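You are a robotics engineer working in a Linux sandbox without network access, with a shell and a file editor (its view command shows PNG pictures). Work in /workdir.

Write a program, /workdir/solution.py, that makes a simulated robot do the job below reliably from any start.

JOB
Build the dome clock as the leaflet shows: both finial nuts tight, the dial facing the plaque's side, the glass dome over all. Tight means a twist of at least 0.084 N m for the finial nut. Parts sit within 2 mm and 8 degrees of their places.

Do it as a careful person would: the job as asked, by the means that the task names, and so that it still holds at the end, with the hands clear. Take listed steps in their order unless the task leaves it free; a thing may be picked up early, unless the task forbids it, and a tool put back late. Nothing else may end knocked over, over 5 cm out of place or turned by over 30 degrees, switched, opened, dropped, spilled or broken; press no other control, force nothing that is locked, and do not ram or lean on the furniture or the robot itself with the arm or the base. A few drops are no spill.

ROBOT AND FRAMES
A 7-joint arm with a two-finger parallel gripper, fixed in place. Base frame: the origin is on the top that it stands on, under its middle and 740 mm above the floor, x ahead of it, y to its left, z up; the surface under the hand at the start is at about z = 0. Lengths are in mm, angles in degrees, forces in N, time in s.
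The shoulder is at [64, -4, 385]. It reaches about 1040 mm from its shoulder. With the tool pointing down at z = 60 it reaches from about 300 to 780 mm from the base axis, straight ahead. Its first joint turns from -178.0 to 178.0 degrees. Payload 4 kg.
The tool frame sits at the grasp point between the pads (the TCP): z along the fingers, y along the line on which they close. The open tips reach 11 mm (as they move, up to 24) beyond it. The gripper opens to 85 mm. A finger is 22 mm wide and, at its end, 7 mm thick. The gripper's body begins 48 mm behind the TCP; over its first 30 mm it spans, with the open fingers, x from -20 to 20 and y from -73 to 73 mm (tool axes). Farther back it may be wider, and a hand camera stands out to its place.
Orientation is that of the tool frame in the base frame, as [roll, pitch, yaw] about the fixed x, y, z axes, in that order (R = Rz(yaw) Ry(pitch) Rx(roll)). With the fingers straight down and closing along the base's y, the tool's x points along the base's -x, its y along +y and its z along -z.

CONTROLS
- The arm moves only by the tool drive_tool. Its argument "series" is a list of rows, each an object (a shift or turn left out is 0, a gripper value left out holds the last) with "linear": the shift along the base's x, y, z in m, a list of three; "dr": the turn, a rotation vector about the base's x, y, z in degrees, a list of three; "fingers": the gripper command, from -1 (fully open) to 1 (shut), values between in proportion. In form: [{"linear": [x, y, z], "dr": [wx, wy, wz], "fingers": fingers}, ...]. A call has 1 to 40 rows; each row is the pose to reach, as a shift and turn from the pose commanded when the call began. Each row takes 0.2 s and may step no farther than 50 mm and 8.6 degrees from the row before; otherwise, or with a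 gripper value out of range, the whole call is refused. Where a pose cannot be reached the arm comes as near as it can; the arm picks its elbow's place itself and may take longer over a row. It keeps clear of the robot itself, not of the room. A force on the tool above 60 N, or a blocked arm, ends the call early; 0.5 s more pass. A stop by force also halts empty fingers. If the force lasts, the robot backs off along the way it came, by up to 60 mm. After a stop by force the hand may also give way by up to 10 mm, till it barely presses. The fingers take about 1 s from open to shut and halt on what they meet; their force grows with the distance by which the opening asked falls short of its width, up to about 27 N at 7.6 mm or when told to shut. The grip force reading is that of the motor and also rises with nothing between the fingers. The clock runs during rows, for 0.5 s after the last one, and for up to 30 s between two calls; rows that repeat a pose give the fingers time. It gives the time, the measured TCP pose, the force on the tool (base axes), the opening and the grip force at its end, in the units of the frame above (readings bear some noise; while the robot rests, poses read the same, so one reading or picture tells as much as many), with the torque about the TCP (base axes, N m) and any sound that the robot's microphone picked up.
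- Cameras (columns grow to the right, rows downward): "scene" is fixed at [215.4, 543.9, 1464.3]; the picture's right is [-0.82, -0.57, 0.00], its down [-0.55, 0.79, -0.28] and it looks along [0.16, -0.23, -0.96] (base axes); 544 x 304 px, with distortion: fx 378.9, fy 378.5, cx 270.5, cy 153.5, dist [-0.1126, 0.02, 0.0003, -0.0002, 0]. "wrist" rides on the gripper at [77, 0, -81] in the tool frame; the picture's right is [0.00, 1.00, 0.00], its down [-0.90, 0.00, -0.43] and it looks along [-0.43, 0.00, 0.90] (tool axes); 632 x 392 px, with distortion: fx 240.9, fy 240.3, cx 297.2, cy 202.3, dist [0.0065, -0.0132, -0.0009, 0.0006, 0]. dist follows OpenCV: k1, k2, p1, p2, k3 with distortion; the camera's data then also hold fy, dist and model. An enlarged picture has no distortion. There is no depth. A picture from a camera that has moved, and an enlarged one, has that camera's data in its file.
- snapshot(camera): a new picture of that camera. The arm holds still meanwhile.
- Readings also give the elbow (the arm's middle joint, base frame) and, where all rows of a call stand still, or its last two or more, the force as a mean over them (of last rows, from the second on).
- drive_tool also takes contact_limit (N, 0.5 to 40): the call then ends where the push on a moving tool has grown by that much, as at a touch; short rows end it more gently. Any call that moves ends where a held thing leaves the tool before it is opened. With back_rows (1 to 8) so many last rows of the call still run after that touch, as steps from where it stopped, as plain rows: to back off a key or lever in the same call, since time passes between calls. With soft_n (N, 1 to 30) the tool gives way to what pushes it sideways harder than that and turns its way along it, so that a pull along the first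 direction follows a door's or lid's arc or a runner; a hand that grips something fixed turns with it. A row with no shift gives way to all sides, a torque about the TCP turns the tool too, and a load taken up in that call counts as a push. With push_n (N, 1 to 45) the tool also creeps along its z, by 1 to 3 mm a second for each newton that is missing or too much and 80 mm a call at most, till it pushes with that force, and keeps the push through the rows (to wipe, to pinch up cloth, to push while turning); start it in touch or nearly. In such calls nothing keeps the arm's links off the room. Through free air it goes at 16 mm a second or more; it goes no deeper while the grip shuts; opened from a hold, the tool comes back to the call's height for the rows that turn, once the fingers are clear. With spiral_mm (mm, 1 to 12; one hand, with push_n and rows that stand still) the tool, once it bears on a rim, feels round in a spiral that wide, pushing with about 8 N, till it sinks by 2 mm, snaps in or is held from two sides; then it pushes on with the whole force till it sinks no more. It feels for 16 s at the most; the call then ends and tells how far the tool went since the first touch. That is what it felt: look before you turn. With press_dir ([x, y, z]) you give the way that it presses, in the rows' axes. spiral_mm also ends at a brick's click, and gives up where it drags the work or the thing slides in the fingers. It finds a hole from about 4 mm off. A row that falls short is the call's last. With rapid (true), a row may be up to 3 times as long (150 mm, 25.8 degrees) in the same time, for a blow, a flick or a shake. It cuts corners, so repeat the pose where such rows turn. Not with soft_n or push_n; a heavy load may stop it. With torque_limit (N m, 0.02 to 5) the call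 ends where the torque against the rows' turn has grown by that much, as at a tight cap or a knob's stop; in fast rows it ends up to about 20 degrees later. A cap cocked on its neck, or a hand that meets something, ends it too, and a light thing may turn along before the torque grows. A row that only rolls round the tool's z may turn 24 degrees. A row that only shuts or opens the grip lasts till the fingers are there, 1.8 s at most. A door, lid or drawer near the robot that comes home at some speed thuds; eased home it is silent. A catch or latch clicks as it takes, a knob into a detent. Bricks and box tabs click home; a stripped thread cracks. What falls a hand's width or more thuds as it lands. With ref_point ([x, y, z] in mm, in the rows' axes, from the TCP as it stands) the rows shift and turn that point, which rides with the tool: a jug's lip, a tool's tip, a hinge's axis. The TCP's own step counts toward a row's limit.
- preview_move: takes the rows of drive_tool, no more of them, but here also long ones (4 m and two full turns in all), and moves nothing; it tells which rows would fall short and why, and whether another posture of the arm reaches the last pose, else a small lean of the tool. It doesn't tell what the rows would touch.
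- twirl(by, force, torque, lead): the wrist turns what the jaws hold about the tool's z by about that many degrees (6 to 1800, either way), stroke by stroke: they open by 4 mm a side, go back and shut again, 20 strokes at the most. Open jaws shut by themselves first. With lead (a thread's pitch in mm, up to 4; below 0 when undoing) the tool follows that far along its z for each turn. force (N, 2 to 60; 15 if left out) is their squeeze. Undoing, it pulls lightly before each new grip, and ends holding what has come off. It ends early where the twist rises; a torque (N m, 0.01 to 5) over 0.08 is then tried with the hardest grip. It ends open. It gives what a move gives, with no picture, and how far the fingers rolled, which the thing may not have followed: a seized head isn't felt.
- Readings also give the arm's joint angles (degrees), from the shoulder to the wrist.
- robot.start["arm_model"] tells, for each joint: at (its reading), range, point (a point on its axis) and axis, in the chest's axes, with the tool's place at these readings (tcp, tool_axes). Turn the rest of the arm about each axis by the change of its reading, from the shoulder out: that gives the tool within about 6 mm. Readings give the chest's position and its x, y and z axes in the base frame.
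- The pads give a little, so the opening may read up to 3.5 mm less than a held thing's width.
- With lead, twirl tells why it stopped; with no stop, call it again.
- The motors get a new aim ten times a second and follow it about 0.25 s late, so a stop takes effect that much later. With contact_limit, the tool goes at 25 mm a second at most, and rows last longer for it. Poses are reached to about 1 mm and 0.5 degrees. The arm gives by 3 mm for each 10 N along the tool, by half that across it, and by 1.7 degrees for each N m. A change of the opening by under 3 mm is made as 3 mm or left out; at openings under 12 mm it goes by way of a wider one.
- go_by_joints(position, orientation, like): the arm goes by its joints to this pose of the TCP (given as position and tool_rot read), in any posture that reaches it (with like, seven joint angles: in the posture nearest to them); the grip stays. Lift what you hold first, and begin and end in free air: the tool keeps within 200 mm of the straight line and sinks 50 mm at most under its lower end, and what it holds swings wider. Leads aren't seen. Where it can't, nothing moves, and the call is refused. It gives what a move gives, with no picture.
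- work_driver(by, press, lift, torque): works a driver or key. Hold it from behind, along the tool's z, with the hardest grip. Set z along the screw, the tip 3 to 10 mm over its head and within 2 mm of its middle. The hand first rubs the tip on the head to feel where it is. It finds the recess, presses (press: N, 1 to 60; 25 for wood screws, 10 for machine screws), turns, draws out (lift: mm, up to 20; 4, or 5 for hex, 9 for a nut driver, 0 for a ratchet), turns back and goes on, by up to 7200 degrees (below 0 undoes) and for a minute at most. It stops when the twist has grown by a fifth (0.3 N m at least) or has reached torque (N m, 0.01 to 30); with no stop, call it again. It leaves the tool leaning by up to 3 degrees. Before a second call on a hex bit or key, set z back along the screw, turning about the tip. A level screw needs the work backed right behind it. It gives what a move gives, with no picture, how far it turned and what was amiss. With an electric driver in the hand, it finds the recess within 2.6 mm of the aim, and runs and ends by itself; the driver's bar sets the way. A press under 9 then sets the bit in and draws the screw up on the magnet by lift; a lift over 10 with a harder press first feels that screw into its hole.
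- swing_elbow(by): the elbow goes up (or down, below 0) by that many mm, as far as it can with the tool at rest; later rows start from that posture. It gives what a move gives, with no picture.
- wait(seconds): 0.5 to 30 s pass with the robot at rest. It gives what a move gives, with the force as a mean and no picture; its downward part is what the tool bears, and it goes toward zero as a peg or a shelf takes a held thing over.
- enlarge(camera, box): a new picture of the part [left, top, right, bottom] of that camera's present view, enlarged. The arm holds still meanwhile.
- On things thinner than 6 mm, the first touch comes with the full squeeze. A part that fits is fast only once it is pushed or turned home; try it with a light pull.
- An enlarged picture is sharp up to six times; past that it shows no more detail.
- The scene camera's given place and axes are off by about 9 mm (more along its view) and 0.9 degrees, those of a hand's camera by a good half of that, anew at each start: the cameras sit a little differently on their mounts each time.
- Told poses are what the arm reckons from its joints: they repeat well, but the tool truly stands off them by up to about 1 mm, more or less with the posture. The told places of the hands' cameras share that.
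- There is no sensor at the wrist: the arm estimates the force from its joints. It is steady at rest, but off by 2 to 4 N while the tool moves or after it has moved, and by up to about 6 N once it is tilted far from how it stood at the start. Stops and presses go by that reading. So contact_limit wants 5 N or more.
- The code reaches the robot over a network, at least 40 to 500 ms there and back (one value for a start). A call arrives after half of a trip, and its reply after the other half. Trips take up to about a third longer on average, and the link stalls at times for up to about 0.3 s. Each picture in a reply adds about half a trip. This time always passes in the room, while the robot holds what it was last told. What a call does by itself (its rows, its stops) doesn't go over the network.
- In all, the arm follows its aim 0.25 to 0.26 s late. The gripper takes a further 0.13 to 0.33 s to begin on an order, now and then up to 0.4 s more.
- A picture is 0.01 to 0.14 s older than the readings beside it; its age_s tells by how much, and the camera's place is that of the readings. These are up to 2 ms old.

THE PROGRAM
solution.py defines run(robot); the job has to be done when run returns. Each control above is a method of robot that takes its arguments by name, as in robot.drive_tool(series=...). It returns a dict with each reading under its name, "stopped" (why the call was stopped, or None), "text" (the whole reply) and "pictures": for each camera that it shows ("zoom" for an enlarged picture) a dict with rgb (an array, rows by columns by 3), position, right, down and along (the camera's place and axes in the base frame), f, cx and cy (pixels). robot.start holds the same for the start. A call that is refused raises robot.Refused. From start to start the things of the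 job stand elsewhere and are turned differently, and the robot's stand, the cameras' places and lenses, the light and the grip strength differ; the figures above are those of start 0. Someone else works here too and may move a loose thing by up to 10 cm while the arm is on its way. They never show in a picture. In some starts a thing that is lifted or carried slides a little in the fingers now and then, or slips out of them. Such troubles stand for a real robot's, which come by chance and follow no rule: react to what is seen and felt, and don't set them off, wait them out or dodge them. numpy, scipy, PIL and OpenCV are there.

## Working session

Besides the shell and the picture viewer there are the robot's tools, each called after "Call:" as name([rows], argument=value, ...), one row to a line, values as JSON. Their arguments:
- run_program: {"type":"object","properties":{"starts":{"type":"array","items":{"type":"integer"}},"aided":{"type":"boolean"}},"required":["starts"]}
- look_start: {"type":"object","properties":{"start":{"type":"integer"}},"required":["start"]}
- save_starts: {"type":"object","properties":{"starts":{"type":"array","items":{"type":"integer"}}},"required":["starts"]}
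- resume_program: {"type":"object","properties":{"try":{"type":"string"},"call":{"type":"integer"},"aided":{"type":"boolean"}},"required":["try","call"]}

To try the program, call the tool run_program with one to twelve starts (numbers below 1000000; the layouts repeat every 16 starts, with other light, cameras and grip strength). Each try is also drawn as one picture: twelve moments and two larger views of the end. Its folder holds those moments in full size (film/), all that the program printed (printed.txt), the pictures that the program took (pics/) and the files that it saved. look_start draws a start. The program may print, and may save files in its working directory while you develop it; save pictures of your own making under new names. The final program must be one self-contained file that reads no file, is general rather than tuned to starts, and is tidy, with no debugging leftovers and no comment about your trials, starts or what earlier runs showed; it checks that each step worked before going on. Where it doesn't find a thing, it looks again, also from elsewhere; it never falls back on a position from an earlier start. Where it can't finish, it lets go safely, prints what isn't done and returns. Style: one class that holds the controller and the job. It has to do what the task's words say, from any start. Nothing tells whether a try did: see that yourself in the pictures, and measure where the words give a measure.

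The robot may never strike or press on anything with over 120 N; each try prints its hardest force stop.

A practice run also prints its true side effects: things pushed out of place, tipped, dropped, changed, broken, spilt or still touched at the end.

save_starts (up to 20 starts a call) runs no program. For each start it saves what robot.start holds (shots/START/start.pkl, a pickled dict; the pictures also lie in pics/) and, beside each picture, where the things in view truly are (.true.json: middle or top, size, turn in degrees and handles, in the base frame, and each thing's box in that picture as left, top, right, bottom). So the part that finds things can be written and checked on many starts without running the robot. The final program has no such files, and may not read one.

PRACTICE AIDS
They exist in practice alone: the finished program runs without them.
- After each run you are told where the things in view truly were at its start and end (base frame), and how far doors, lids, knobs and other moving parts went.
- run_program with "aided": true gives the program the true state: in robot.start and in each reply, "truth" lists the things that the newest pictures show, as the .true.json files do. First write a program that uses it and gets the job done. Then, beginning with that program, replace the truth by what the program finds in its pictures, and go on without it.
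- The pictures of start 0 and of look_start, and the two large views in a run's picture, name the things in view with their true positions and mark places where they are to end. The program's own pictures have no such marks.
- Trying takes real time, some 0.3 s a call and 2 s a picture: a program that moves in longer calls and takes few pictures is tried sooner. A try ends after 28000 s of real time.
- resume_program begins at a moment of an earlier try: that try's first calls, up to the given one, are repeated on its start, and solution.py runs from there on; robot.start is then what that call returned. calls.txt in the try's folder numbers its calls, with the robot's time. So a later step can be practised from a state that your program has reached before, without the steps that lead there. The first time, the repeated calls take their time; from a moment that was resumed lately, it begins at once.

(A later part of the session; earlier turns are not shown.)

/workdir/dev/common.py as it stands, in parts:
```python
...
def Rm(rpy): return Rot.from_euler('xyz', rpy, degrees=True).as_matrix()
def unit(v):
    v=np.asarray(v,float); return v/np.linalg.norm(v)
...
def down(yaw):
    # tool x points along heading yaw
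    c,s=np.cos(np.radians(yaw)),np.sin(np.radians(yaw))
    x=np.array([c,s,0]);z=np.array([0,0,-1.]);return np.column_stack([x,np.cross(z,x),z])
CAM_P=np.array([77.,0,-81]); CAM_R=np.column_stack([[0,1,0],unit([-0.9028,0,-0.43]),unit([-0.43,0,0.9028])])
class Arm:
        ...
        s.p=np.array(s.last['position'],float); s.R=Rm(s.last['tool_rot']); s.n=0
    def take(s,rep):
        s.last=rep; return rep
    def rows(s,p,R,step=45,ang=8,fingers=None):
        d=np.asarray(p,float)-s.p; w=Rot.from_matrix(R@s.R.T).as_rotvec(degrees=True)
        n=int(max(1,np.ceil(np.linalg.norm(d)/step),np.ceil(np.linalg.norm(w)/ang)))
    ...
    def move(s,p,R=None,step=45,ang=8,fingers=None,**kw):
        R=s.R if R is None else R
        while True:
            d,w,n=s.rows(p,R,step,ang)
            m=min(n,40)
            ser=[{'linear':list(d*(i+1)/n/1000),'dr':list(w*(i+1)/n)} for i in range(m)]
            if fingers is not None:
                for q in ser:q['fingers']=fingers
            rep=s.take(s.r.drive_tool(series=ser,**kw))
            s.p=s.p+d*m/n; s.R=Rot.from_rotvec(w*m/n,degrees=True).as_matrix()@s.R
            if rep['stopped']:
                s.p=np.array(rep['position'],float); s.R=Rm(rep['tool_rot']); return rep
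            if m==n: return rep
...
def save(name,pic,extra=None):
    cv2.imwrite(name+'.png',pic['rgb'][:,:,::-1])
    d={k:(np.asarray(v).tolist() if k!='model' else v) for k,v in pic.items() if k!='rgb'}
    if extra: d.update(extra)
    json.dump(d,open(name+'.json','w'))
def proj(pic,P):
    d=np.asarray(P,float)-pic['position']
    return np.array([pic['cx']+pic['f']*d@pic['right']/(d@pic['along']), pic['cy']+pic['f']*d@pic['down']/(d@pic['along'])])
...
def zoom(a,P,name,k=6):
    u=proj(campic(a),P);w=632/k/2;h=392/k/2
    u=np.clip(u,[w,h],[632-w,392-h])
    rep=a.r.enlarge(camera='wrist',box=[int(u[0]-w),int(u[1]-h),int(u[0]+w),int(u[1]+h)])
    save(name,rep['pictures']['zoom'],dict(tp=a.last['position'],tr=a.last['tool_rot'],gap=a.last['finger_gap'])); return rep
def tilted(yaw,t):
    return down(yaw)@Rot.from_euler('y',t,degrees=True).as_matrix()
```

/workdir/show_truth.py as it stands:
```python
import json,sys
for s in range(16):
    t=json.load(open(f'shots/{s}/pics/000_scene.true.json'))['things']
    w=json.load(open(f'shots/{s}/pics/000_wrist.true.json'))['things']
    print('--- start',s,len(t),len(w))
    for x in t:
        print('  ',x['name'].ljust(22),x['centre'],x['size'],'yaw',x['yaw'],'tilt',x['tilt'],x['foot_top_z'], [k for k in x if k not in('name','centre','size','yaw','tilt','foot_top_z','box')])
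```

Call:
run_program(starts=[0], aided=true)

```text
start 0: the program ran to its end; ended at 29 s after 29 calls; force stops 0; side effects: none; picture: runs/005_start0/film.png
truly, at the start (base frame, mm): dome clock base middle [486.0, 109.0, 50.0], turned -45.0 degrees; guard cup middle [626.0, 142.0, 7.0], turned 10.0 degrees; pendulum carrier middle [629.0, 357.0, 38.0], turned 113.0 degrees; pendulum ball middle [706.0, 404.0, 8.0], turned -39.0 degrees; pendulum ball middle [370.0, 238.0, 8.0], turned 60.0 degrees; pendulum ball middle [523.0, 470.0, 8.0], turned 22.0 degrees; pendulum ball middle [471.0, 386.0, 8.0], turned 162.0 degrees; column plinth middle [440.0, 239.0, 5.0], turned 80.0 degrees; fluted column middle [668.0, 272.0, 37.0], turned -135.0 degrees; column plinth middle [407.0, 194.0, 5.0], turned 137.0 degrees; fluted column middle [615.0, 219.0, 37.0], turned -135.0 degrees; clock platform middle [295.0, 51.0, 25.0], turned -135.0 degrees; dome clock movement middle [300.0, 298.0, 27.0], turned -152.0 degrees; dial crest middle [307.0, -22.0, 27.0], turned -135.0 degrees; glass dome middle [304.0, -209.0, 89.0], turned -170.0 degrees; finial nut middle [453.0, -45.0, 7.0], turned -30.0 degrees
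truly, at the end (base frame, mm): dome clock base middle [486.0, 109.0, 50.0], turned -45.0 degrees; guard cup middle [626.0, 142.0, 7.0], turned 10.0 degrees; pendulum carrier middle [629.0, 357.0, 38.0], turned 113.0 degrees; fluted column middle [668.0, 272.0, 37.0], turned -135.0 degrees; clock platform middle [295.0, 51.0, 25.0], turned -135.0 degrees; dome clock movement middle [300.0, 298.0, 27.0], turned -152.0 degrees; glass dome middle [304.0, -209.0, 89.0], turned -170.0 degrees; finial nut middle [453.0, -45.0, 7.0], turned -30.0 degrees; leaflet middle [635.0, -41.0, 133.0], turned -135.0 degrees; movement parts board middle [316.0, 30.0, 11.0], turned -135.0 degrees; pendulum parts board middle [576.0, 301.0, 13.0], turned -135.0 degrees
```

```bash
cd /workdir; ls runs/005_start0/; cat > dev/tile.py <<'E'
import sys,cv2,numpy as np,os
out=sys.argv[1];n=int(sys.argv[2]);sc=float(sys.argv[3]);fs=sys.argv[4:]
ims=[]
for f in fs:
    im=cv2.imread(f);im=cv2.resize(im,(int(632*sc),int(390*sc)),interpolation=cv2.INTER_AREA)
    if os.environ.get('FLIP'): im=im[::-1,::-1].copy()
    g=float(os.environ.get('G',1))
    if g!=1: im=(255*(im/255.)**(1/g)).astype(np.uint8)
    cv2.putText(im,os.path.basename(f)[:-4],(4,14),0,.5,(255,255,0),1);ims.append(im)
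while len(ims)%n: ims.append(ims[0]*0)
cv2.imwrite(out,np.vstack([np.hstack(ims[i:i+n]) for i in range(0,len(ims),n)]))
E
FLIP=1 G=1.4 python3 dev/tile.py pics/t.png 3 1 runs/005_start0/L0*.png runs/005_start0/L1[0-3].png;  FLIP=1 G=1.4 python3 dev/tile.py pics/t2.png 3 1 runs/005_start0/L14.png runs/005_start0/L2*.png
```

```text
L00.json
L00.png
L01.json
L01.png
L02.json
L02.png
L03.json
L03.png
L04.json
L04.png
L10.json
L10.png
L11.json
L11.png
L12.json
L12.png
L13.json
L13.png
L14.json
L14.png
L20.json
L20.png
L22.json
L22.png
L23.json
L23.png
L24.json
L24.png
calls.txt
film
film.png
pics
printed.txt
solution.py
```

View /workdir/pics/t.png

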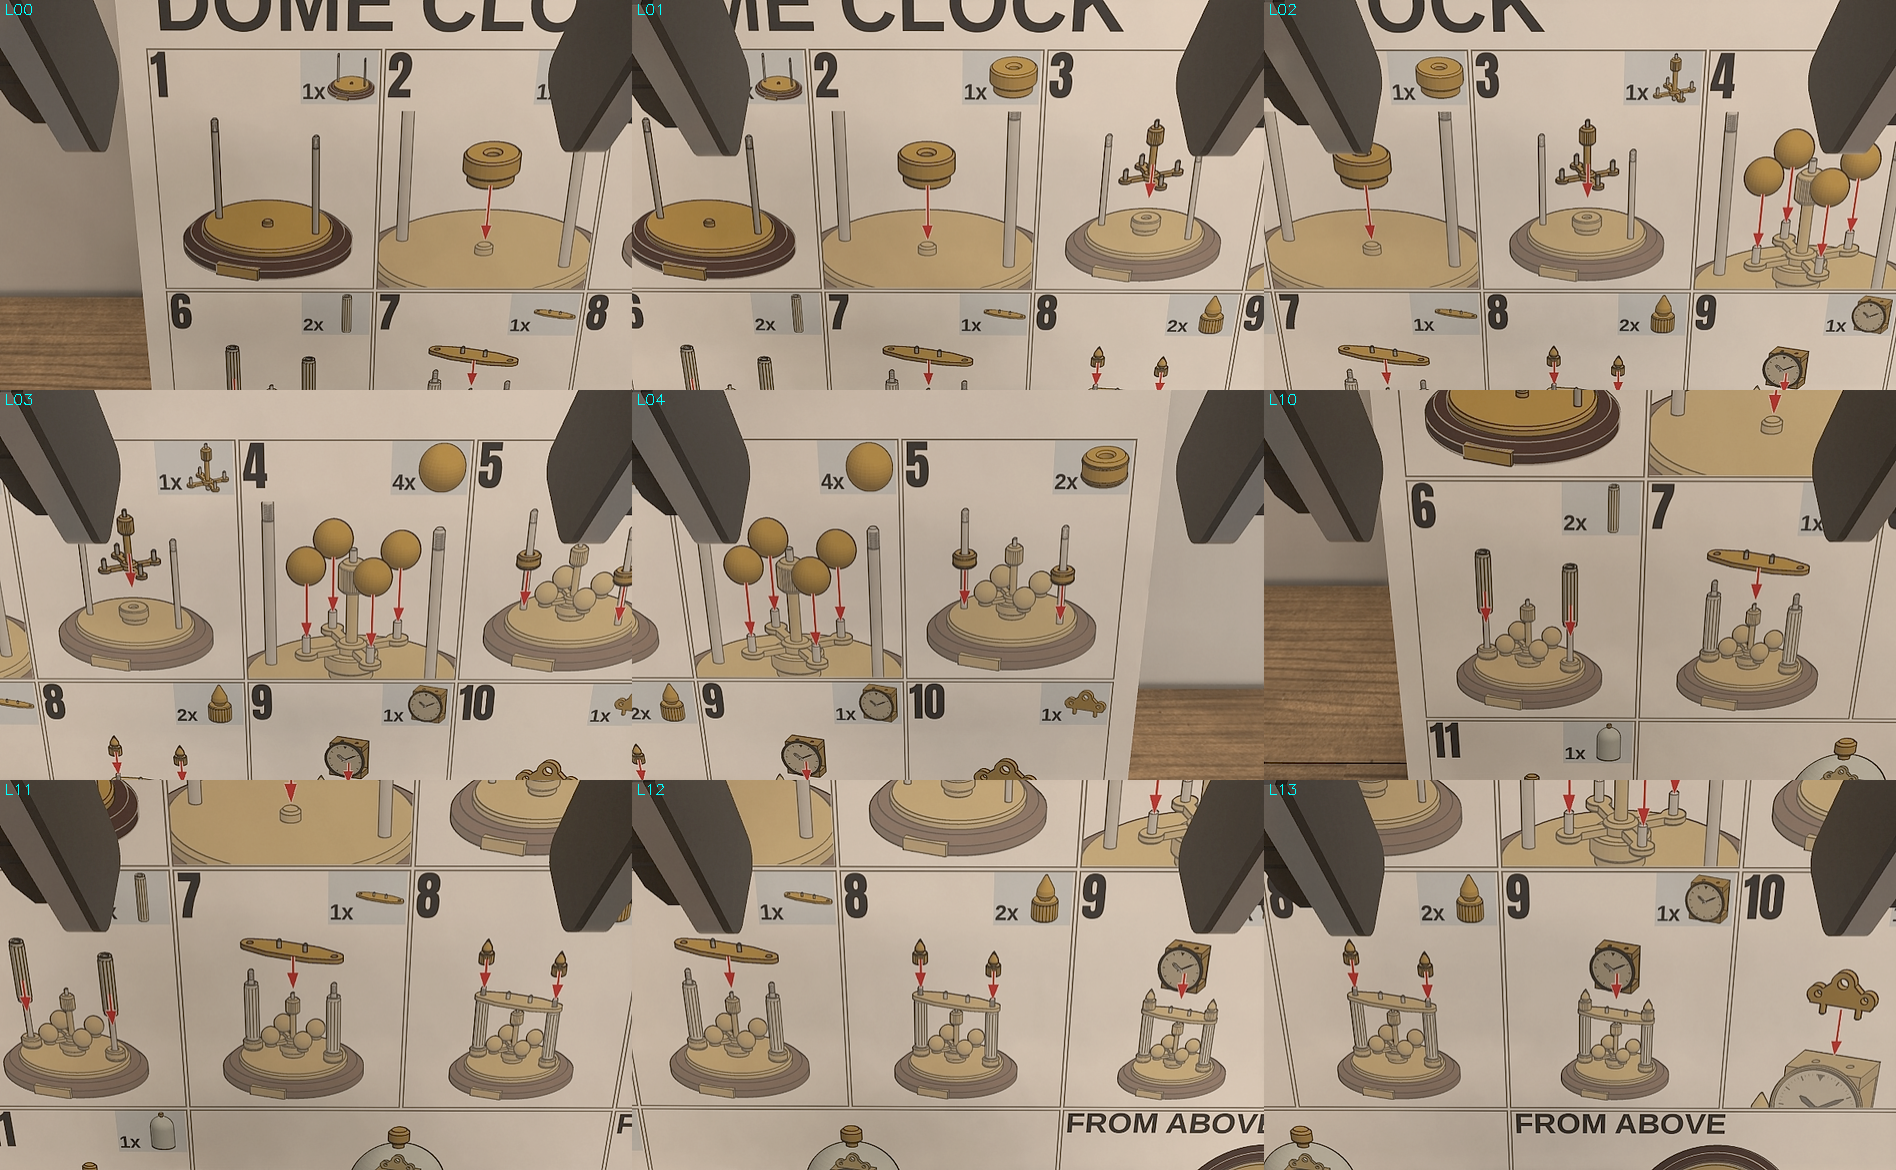

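View /workdir/pics/t2.png

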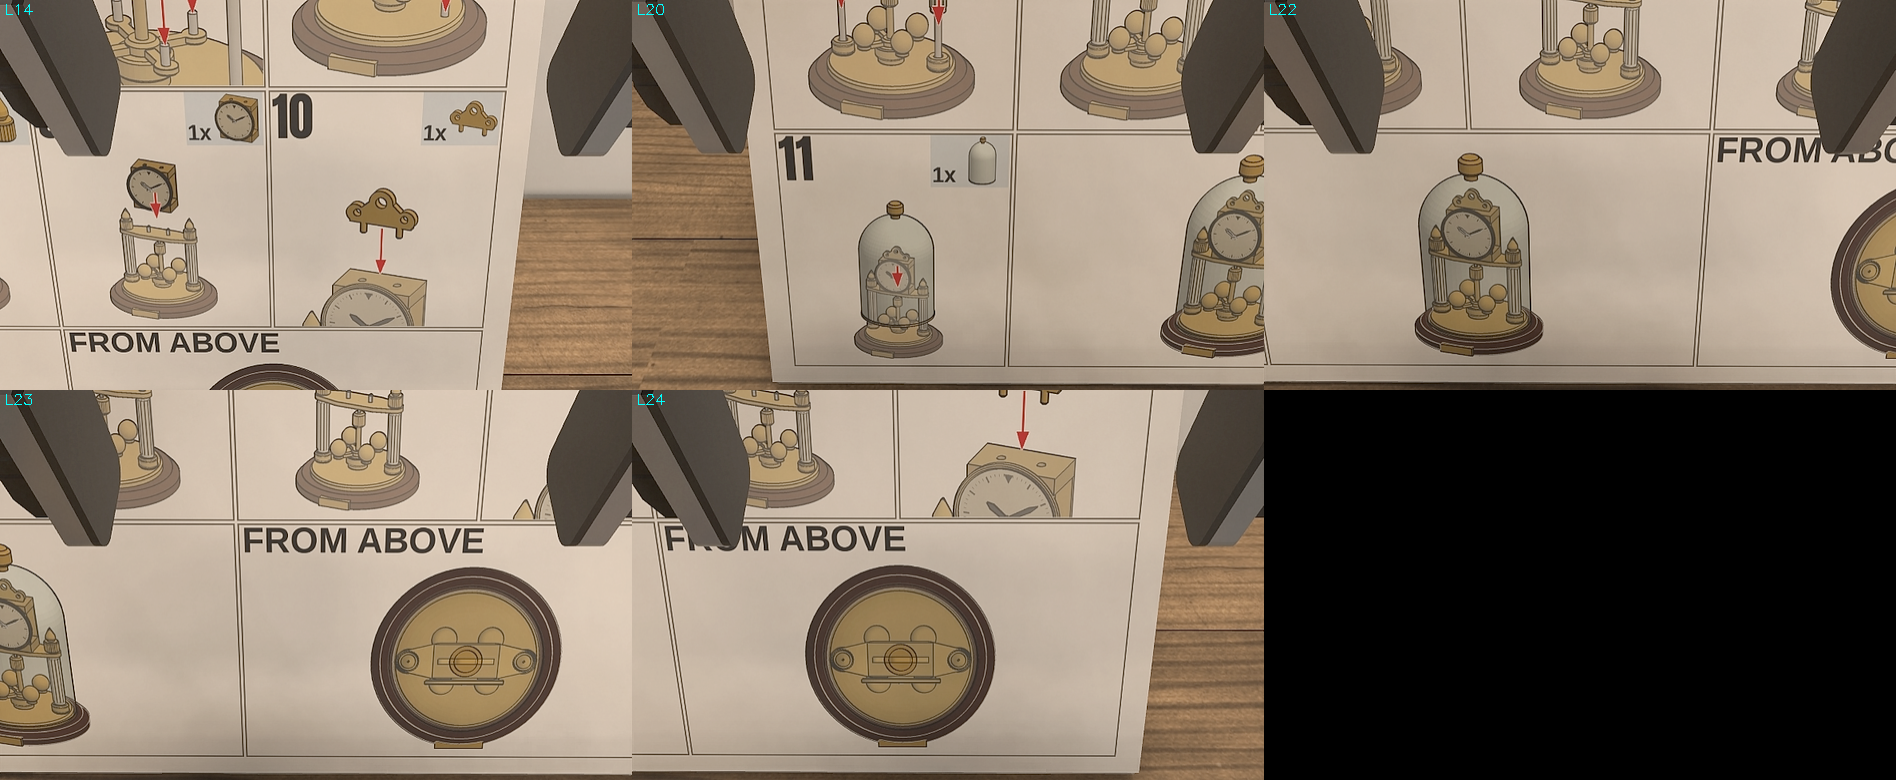

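```bash
cd /workdir; cat > dev/e1.py <<'E'
def look(a,P,yaw,t,dist,name,k):
    R=tilted(yaw,t); C=R@CAM_R
    ray=unit(C[:,2]-0.12*C[:,1])
    eye=np.asarray(P,float)-ray*dist
    p=eye-R@CAM_P
    a.move(p,R)
    print(name,p.round(),a.last['stopped'],a.last['joint angles'])
    zoom(a,P,name,k)
def run(robot):
    a=Arm(robot)
    T={'base':([486,109,50],260,1.7),'cup':([626,142,7],170,6),'car':([629,357,38],190,3),'ball':([523,470,8],150,6),'ball2':([471,386,8],150,6),'pl':([440,239,5],150,6),
      'col':([668,272,37],190,3.5),'plat':([295,51,25],170,2.5),'mov':([300,298,27],190,3),'crest':([307,-22,27],170,4),'nut':([453,-45,7],150,6),'b1':([576,301,13],260,1.2),'b2':([316,30,11],260,1.2)}
    for n,(P,d,k) in T.items():
        a.move([a.p[0],a.p[1],250],down(180))
        a.move([P[0],P[1],250],down(180))
        for yaw in (180,90):
            look(a,P,yaw,0,d,f'{n}_{yaw}',k)
        a.move([a.p[0],a.p[1],250])
E
cat dev/common.py dev/e1.py > solution.py
```

```text
(no output)
```

Call:
run_program(starts=[0], aided=true)

```text
start 0: the program ran to its end; ended at 161 s after 91 calls; force stops 1, the hardest at 73 N; side effects: none; picture: runs/006_start0/film.png
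truly, at the start (base frame, mm): dome clock base middle [486.0, 109.0, 50.0], turned -45.0 degrees; guard cup middle [626.0, 142.0, 7.0], turned 10.0 degrees; pendulum carrier middle [629.0, 357.0, 38.0], turned 113.0 degrees; pendulum ball middle [706.0, 404.0, 8.0], turned -39.0 degrees; pendulum ball middle [370.0, 238.0, 8.0], turned 60.0 degrees; pendulum ball middle [523.0, 470.0, 8.0], turned 22.0 degrees; pendulum ball middle [471.0, 386.0, 8.0], turned 162.0 degrees; column plinth middle [440.0, 239.0, 5.0], turned 80.0 degrees; fluted column middle [668.0, 272.0, 37.0], turned -135.0 degrees; column plinth middle [407.0, 194.0, 5.0], turned 137.0 degrees; fluted column middle [615.0, 219.0, 37.0], turned -135.0 degrees; clock platform middle [295.0, 51.0, 25.0], turned -135.0 degrees; dome clock movement middle [300.0, 298.0, 27.0], turned -152.0 degrees; dial crest middle [307.0, -22.0, 27.0], turned -135.0 degrees; glass dome middle [304.0, -209.0, 89.0], turned -170.0 degrees; finial nut middle [453.0, -45.0, 7.0], turned -30.0 degrees
truly, at the end (base frame, mm): dome clock base middle [486.0, 109.0, 50.0], turned -45.0 degrees; guard cup middle [626.0, 142.0, 7.0], turned 10.0 degrees; pendulum carrier middle [629.0, 357.0, 38.0], turned 113.0 degrees; pendulum ball middle [370.0, 238.0, 8.0], turned 60.0 degrees; column plinth middle [440.0, 239.0, 5.0], turned 80.0 degrees; fluted column middle [668.0, 272.0, 37.0], turned -135.0 degrees; column plinth middle [407.0, 194.0, 5.0], turned 137.0 degrees; fluted column middle [615.0, 219.0, 37.0], turned -135.0 degrees; clock platform middle [295.0, 51.0, 25.0], turned -135.0 degrees; dome clock movement middle [300.0, 298.0, 27.0], turned -152.0 degrees; dial crest middle [307.0, -22.0, 27.0], turned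 -135.0 degrees; glass dome middle [304.0, -209.0, 89.0], turned -170.0 degrees; finial nut middle [453.0, -45.0, 7.0], turned -30.0 degrees; finial nut middle [298.0, 112.0, 16.0], turned -17.0 degrees; movement parts board middle [316.0, 30.0, 11.0], turned -135.0 degrees; leaflet middle [637.0, -42.0, 133.0], turned -135.0 degrees
base_180 [480. 109. 215.] None [9.8, 30.6, -6.3, 104.7, 4.5, 44.9, 161.6]
base_90 [486. 115. 215.] None [27.5, 31.6, 18.5, 104.0, -13.5, 46.6, 87.6]
cup_180 [649. 142.  87.] None [10.8, 60.1, -5.4, 69.7, 6.0, 50.5, 162.7]
cup_90 [626. 119.  87.] None [20.5, 57.4, 16.5, 77.6, -19.0, 47.7, 91.6]
car_180 [645. 357. 137.] None [30.8, 67.2, -1.6, 41.7, 1.6, 71.1, 148.2]
car_90 [629. 341. 137.] None [36.4, 63.5, 15.2, 50.9, -14.9, 67.1, 66.3]
ball_180 [552. 470.  69.] None [43.3, 71.5, -0.5, 44.8, 0.4, 63.7, 136.2]
ball_90 [523. 441.  69.] None [50.8, 65.7, 17.3, 60.5, -19.0, 56.1, 57.1]
ball2_180 [500. 386.  69.] None [41.4, 59.1, 0.7, 75.7, -0.9, 45.0, 139.3]
ball2_90 [471. 357.  69.] None [53.2, 56.7, 21.6, 86.5, -27.4, 42.0, 70.3]
pl_180 [469. 239.  66.] None [32.7, 50.4, 4.0, 101.3, -6.4, 28.3, 155.3]
pl_90 [440. 210.  66.] None [44.3, 49.7, 23.0, 110.1, -39.4, 28.0, 96.7]
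col_180 [684. 272. 136.] None [28.0, 66.4, 14.3, 44.3, -13.9, 70.5, 162.5]
col_90 [668. 256. 136.] None [33.7, 64.5, 29.8, 52.9, -28.8, 68.5, 81.3]
plat_180 [318.  51. 105.] None [10.2, 35.5, -0.8, 141.0, 6.4, 3.8, 162.7]
plat_90 [295.  28. 105.] None [6.4, 35.2, -0.4, 145.4, -31.0, -0.5, 114.4]
mov_180 [316. 298. 126.] stopped in row 3: the force on the tool passed its limit at 73 N (the readings are from after the stop); the commanded pose is now the measured one [32.4, 58.4, -24.6, 114.9, 66.7, 23.1, 68.9]
mov_90 [300. 282. 126.] None [36.0, 38.2, -18.7, 120.5, 27.4, 25.6, 14.1]
crest_180 [330. -22. 107.] None [-25.1, 39.0, -27.3, 139.2, 74.2, 17.5, 110.1]
crest_90 [307. -45. 107.] None [-13.1, 35.1, -3.7, 143.1, 50.1, 3.0, 49.9]
nut_180 [482. -45.  68.] None [-30.4, 54.9, -36.6, 110.2, 57.2, 35.4, 135.7]
nut_90 [453. -74.  68.] None [-21.1, 47.7, -14.8, 115.6, 32.4, 20.8, 70.5]
b1_180 [570. 301. 178.] None [10.9, 58.1, -43.0, 70.1, 39.3, 66.1, 124.5]
b1_90 [576. 307. 178.] None [20.2, 54.0, -22.4, 68.1, 20.5, 61.9, 46.2]
b2_180 [310.  30. 176.] None [-27.5, 27.3, -44.2, 138.8, 43.2, 27.7, 127.0]
b2_90 [316.  36. 176.] None [-7.6, 22.1, -19.6, 137.9, 19.5, 22.5, 61.5]
```

```bash
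cd /workdir; R=runs/006_start0; G=1.3 python3 dev/tile.py pics/t.png 3 1 $R/base_*.png $R/cup_*.png $R/car_*.png $R/ball*.png $R/pl_*.png;  G=1.3 python3 dev/tile.py pics/t2.png 3 1 $R/col*.png $R/plat*.png $R/mov*.png $R/crest*.png $R/nut*.png $R/b1*.png;  G=1.3 python3 dev/tile.py pics/t3.png 2 1 $R/b2*.png; cat $R/calls.txt | sed -n 50,62p; ls $R/film
```

```text
50 85.8 s drive_tool
51 88.7 s drive_tool
52 90.1 s drive_tool
53 90.2 s enlarge
54 95.0 s drive_tool
55 95.2 s enlarge
56 96.1 s drive_tool
57 101.5 s drive_tool
58 104.1 s drive_tool
59 105.5 s drive_tool
60 105.7 s enlarge
61 109.6 s drive_tool
62 109.7 s enlarge
00_0s.png
01_13s.png
02_23s.png
03_42s.png
04_55s.png
05_67s.png
06_81s.png
07_95s.png
08_110s.png
09_130s.png
10_147s.png
11_161s.png
```

View /workdir/pics/t.png

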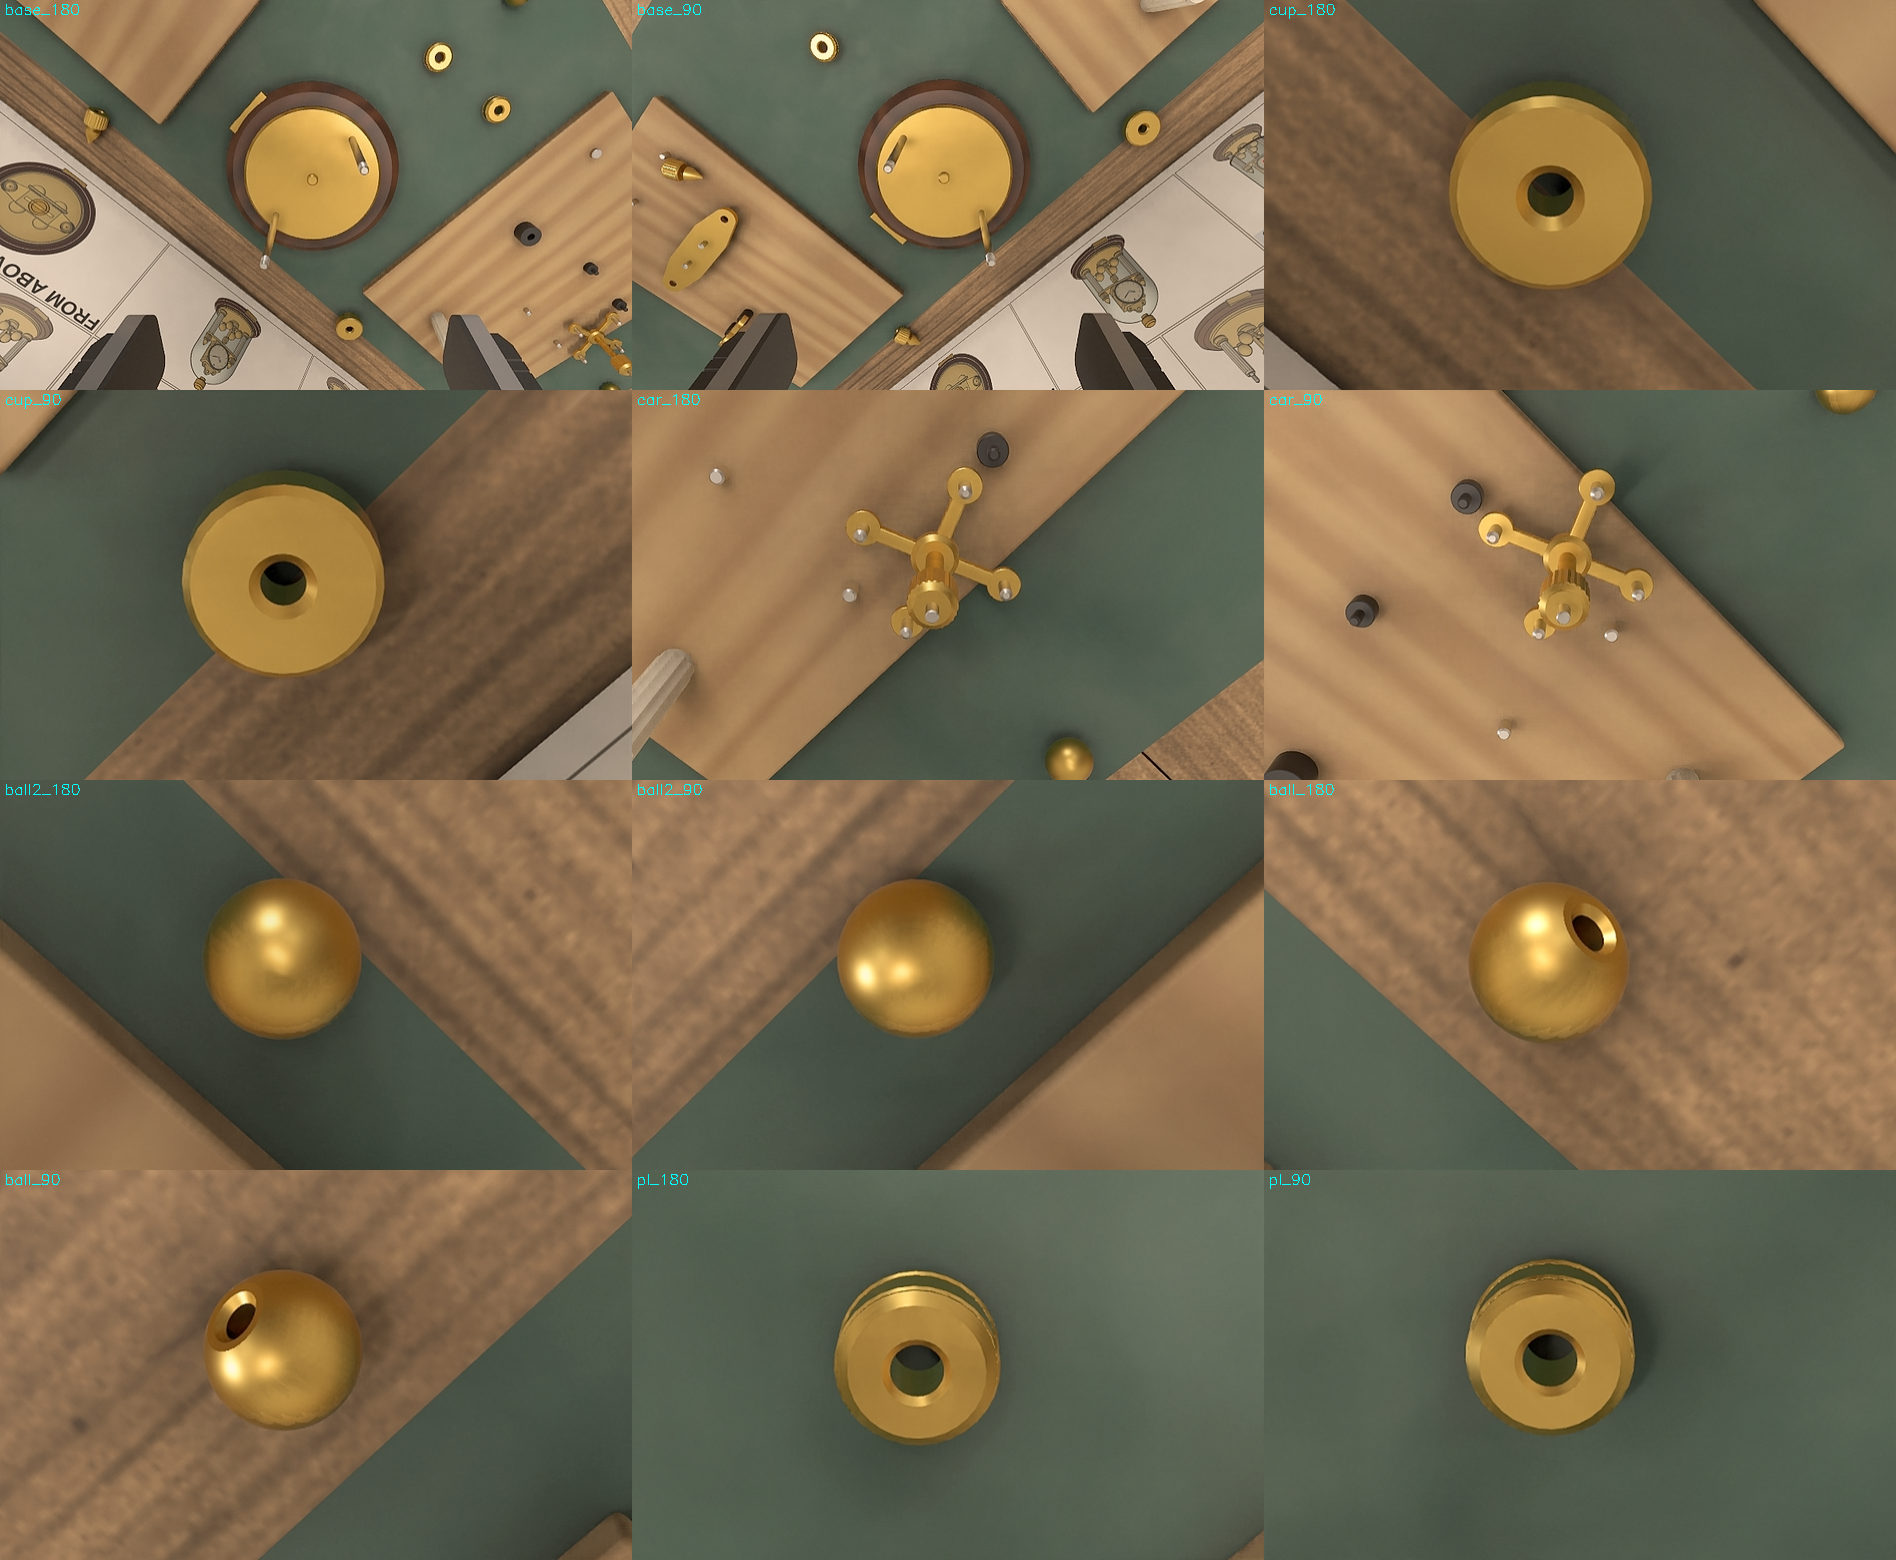

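View /workdir/pics/t2.png

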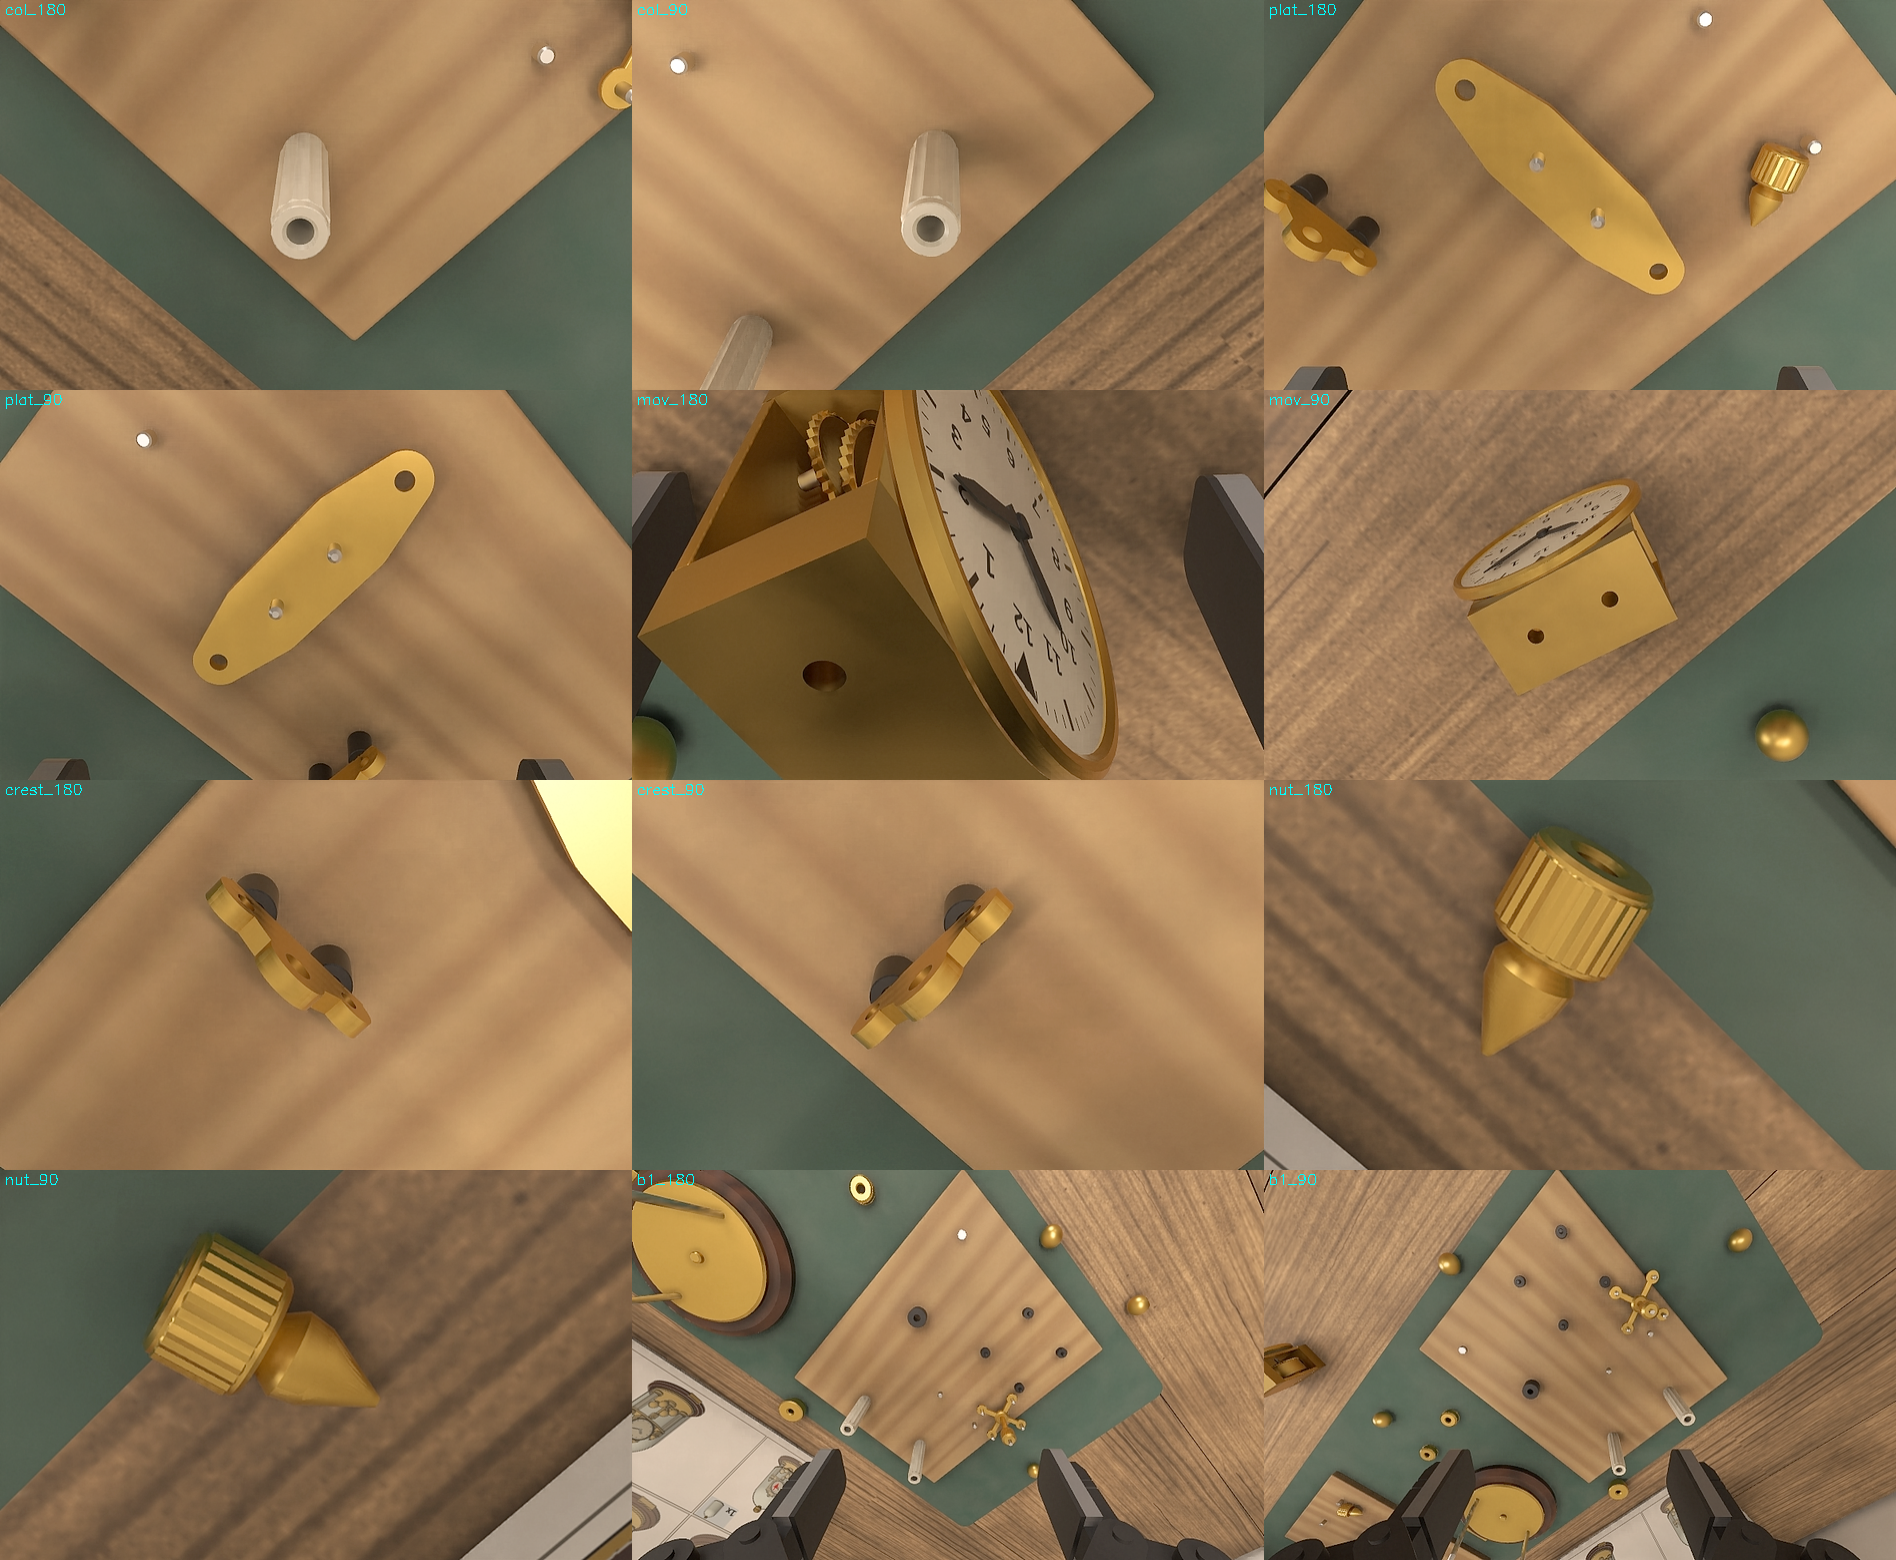

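View /workdir/pics/t3.png

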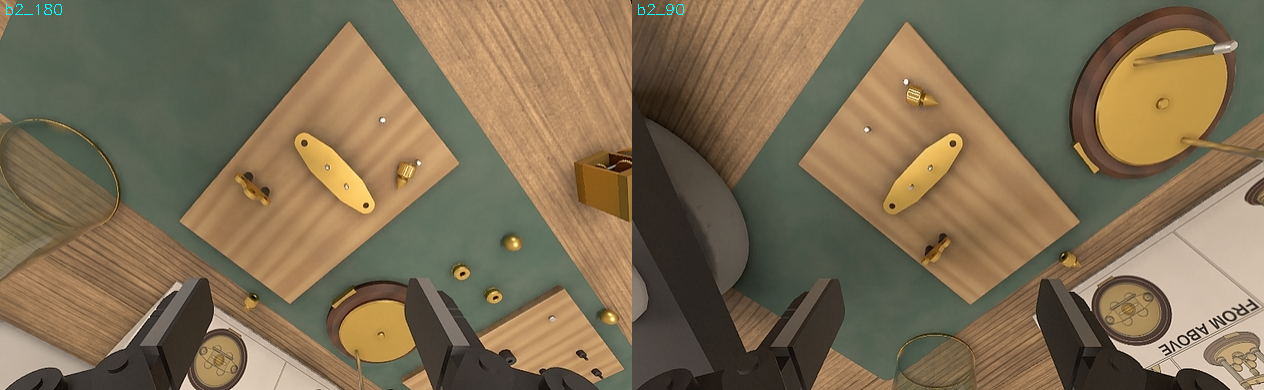

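View /workdir/runs/006_start0/film.png

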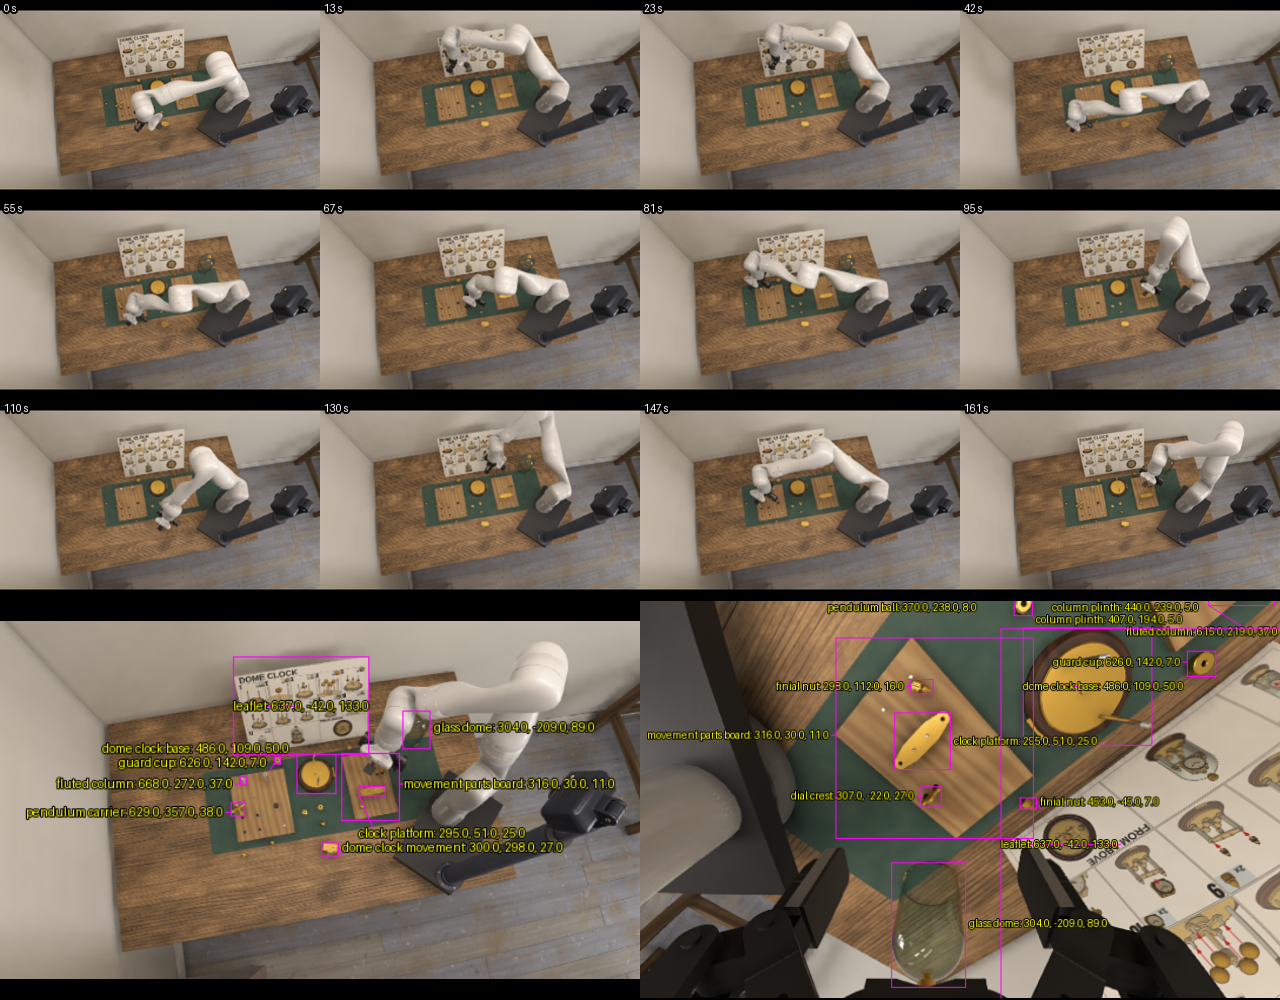

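```bash
cd /workdir
python3 - <<'E'
s=open('/workdir/dev/common.py').read()
s=s.replace("""    def take(s,rep):
        s.last=rep; return rep""","""    def take(s,rep):
        s.last=rep; s.p=np.array(rep['position'],float); s.R=Rm(rep['tool_rot']); return rep
    def grip(s,f,n=1):
        return s.take(s.r.drive_tool(series=[{'fingers':f}]*n))""")
s=s.replace("""            s.p=s.p+d*m/n; s.R=Rot.from_rotvec(w*m/n,degrees=True).as_matrix()@s.R
""","")
open('/workdir/dev/common.py','w').write(s)
E
cat > dev/e1.py <<'E'
def shot(a,name,box=None,cam='wrist'):
    t=time.time()
    rep=a.r.enlarge(camera=cam,box=box) if box else a.r.snapshot(camera=cam)
    save(name,rep['pictures']['zoom' if box else cam],dict(tp=a.last['position'],tr=a.last['tool_rot'],gap=a.last['finger_gap'],q=a.last['joint angles']))
    return time.time()-t
def run(robot):
    a=Arm(robot)
    t0=time.time()
    P=np.array([420,380,150.])
    def rp(tag,p=None): print(tag,None if p is None else (a.p-p).round(1),a.last['position'],a.last['tool_rot'],a.last['joint angles'],a.last['contact_force'],a.last['clock'],round(time.time()-t0,1))
    a.move(P,down(180));rp('a',P)
    a.take(robot.wait(seconds=1));rp('w',P)
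    a.take(robot.wait(seconds=1));rp('w',P)
    for i in range(3): a.move(P,down(180));rp('c',P)
    for i in range(6):
        a.take(robot.drive_tool(series=[{'linear':[.0002,0,0]}]));rp('s',P)
    for i in range(6):
        a.take(robot.drive_tool(series=[{'linear':[-.0002,0,0]}]));rp('s',P)
    k=0
    for d,yaw,t in [((0,0,0),180,0),((40,0,0),180,0),((-40,0,0),180,0),((0,40,0),180,0),((0,-40,0),180,0),((0,0,-60),180,0),((0,0,60),180,0),((0,0,0),225,0),((0,0,0),270,0),((0,0,0),315,0),((0,0,0),135,0),((0,0,0),90,0),((0,0,0),180,20),((0,0,0),180,-20),((0,0,0),180,0)]:
        if yaw==135: a.move(P,down(225))
        a.move(P+d,tilted(yaw,t));rp('v',P+d)
        print(shot(a,f'c{k:02d}',[158,60,474,256]));k+=1
    for f in (-1,-.5,0,.5,.8,1):
        a.grip(f);print(a.last['finger_gap'],a.last['gripper_force'],a.last['clock'])
        shot(a,f'f{f}',[130,150,470,361])
    a.grip(-1)
    for yaw in (180,90,45,0):
        a.move([560,420,330],down(yaw));rp('g')
        u=proj(robot.start['pictures']['scene'],a.p+[0,0,90])
        shot(a,f'g{yaw}',[int(u[0]-130),int(max(0,u[1]-75)),int(u[0]+130),int(max(0,u[1]-75))+150],'scene')
    q=[30,30,0,90,0,60,120]
    t=time.time();r=robot.preview_move(series=[{'linear':[.4,0,0]}]);print(r,time.time()-t)
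    r=a.take(robot.go_by_joints(position=[500,250,330],orientation=[180,0,180],like=q));print(r['text'])
    r=a.take(robot.go_by_joints(position=[500,250,330],orientation=[180,0,180],like=[50,30,30,90,-15,60,100]));print(r['text'])
    a.move(a.p+[0,0,-20]);rp('after')
    a.move(a.p+[0,0,-20]);rp('after')
E
cat dev/common.py dev/e1.py > solution.py
```

```text
(no output)
```

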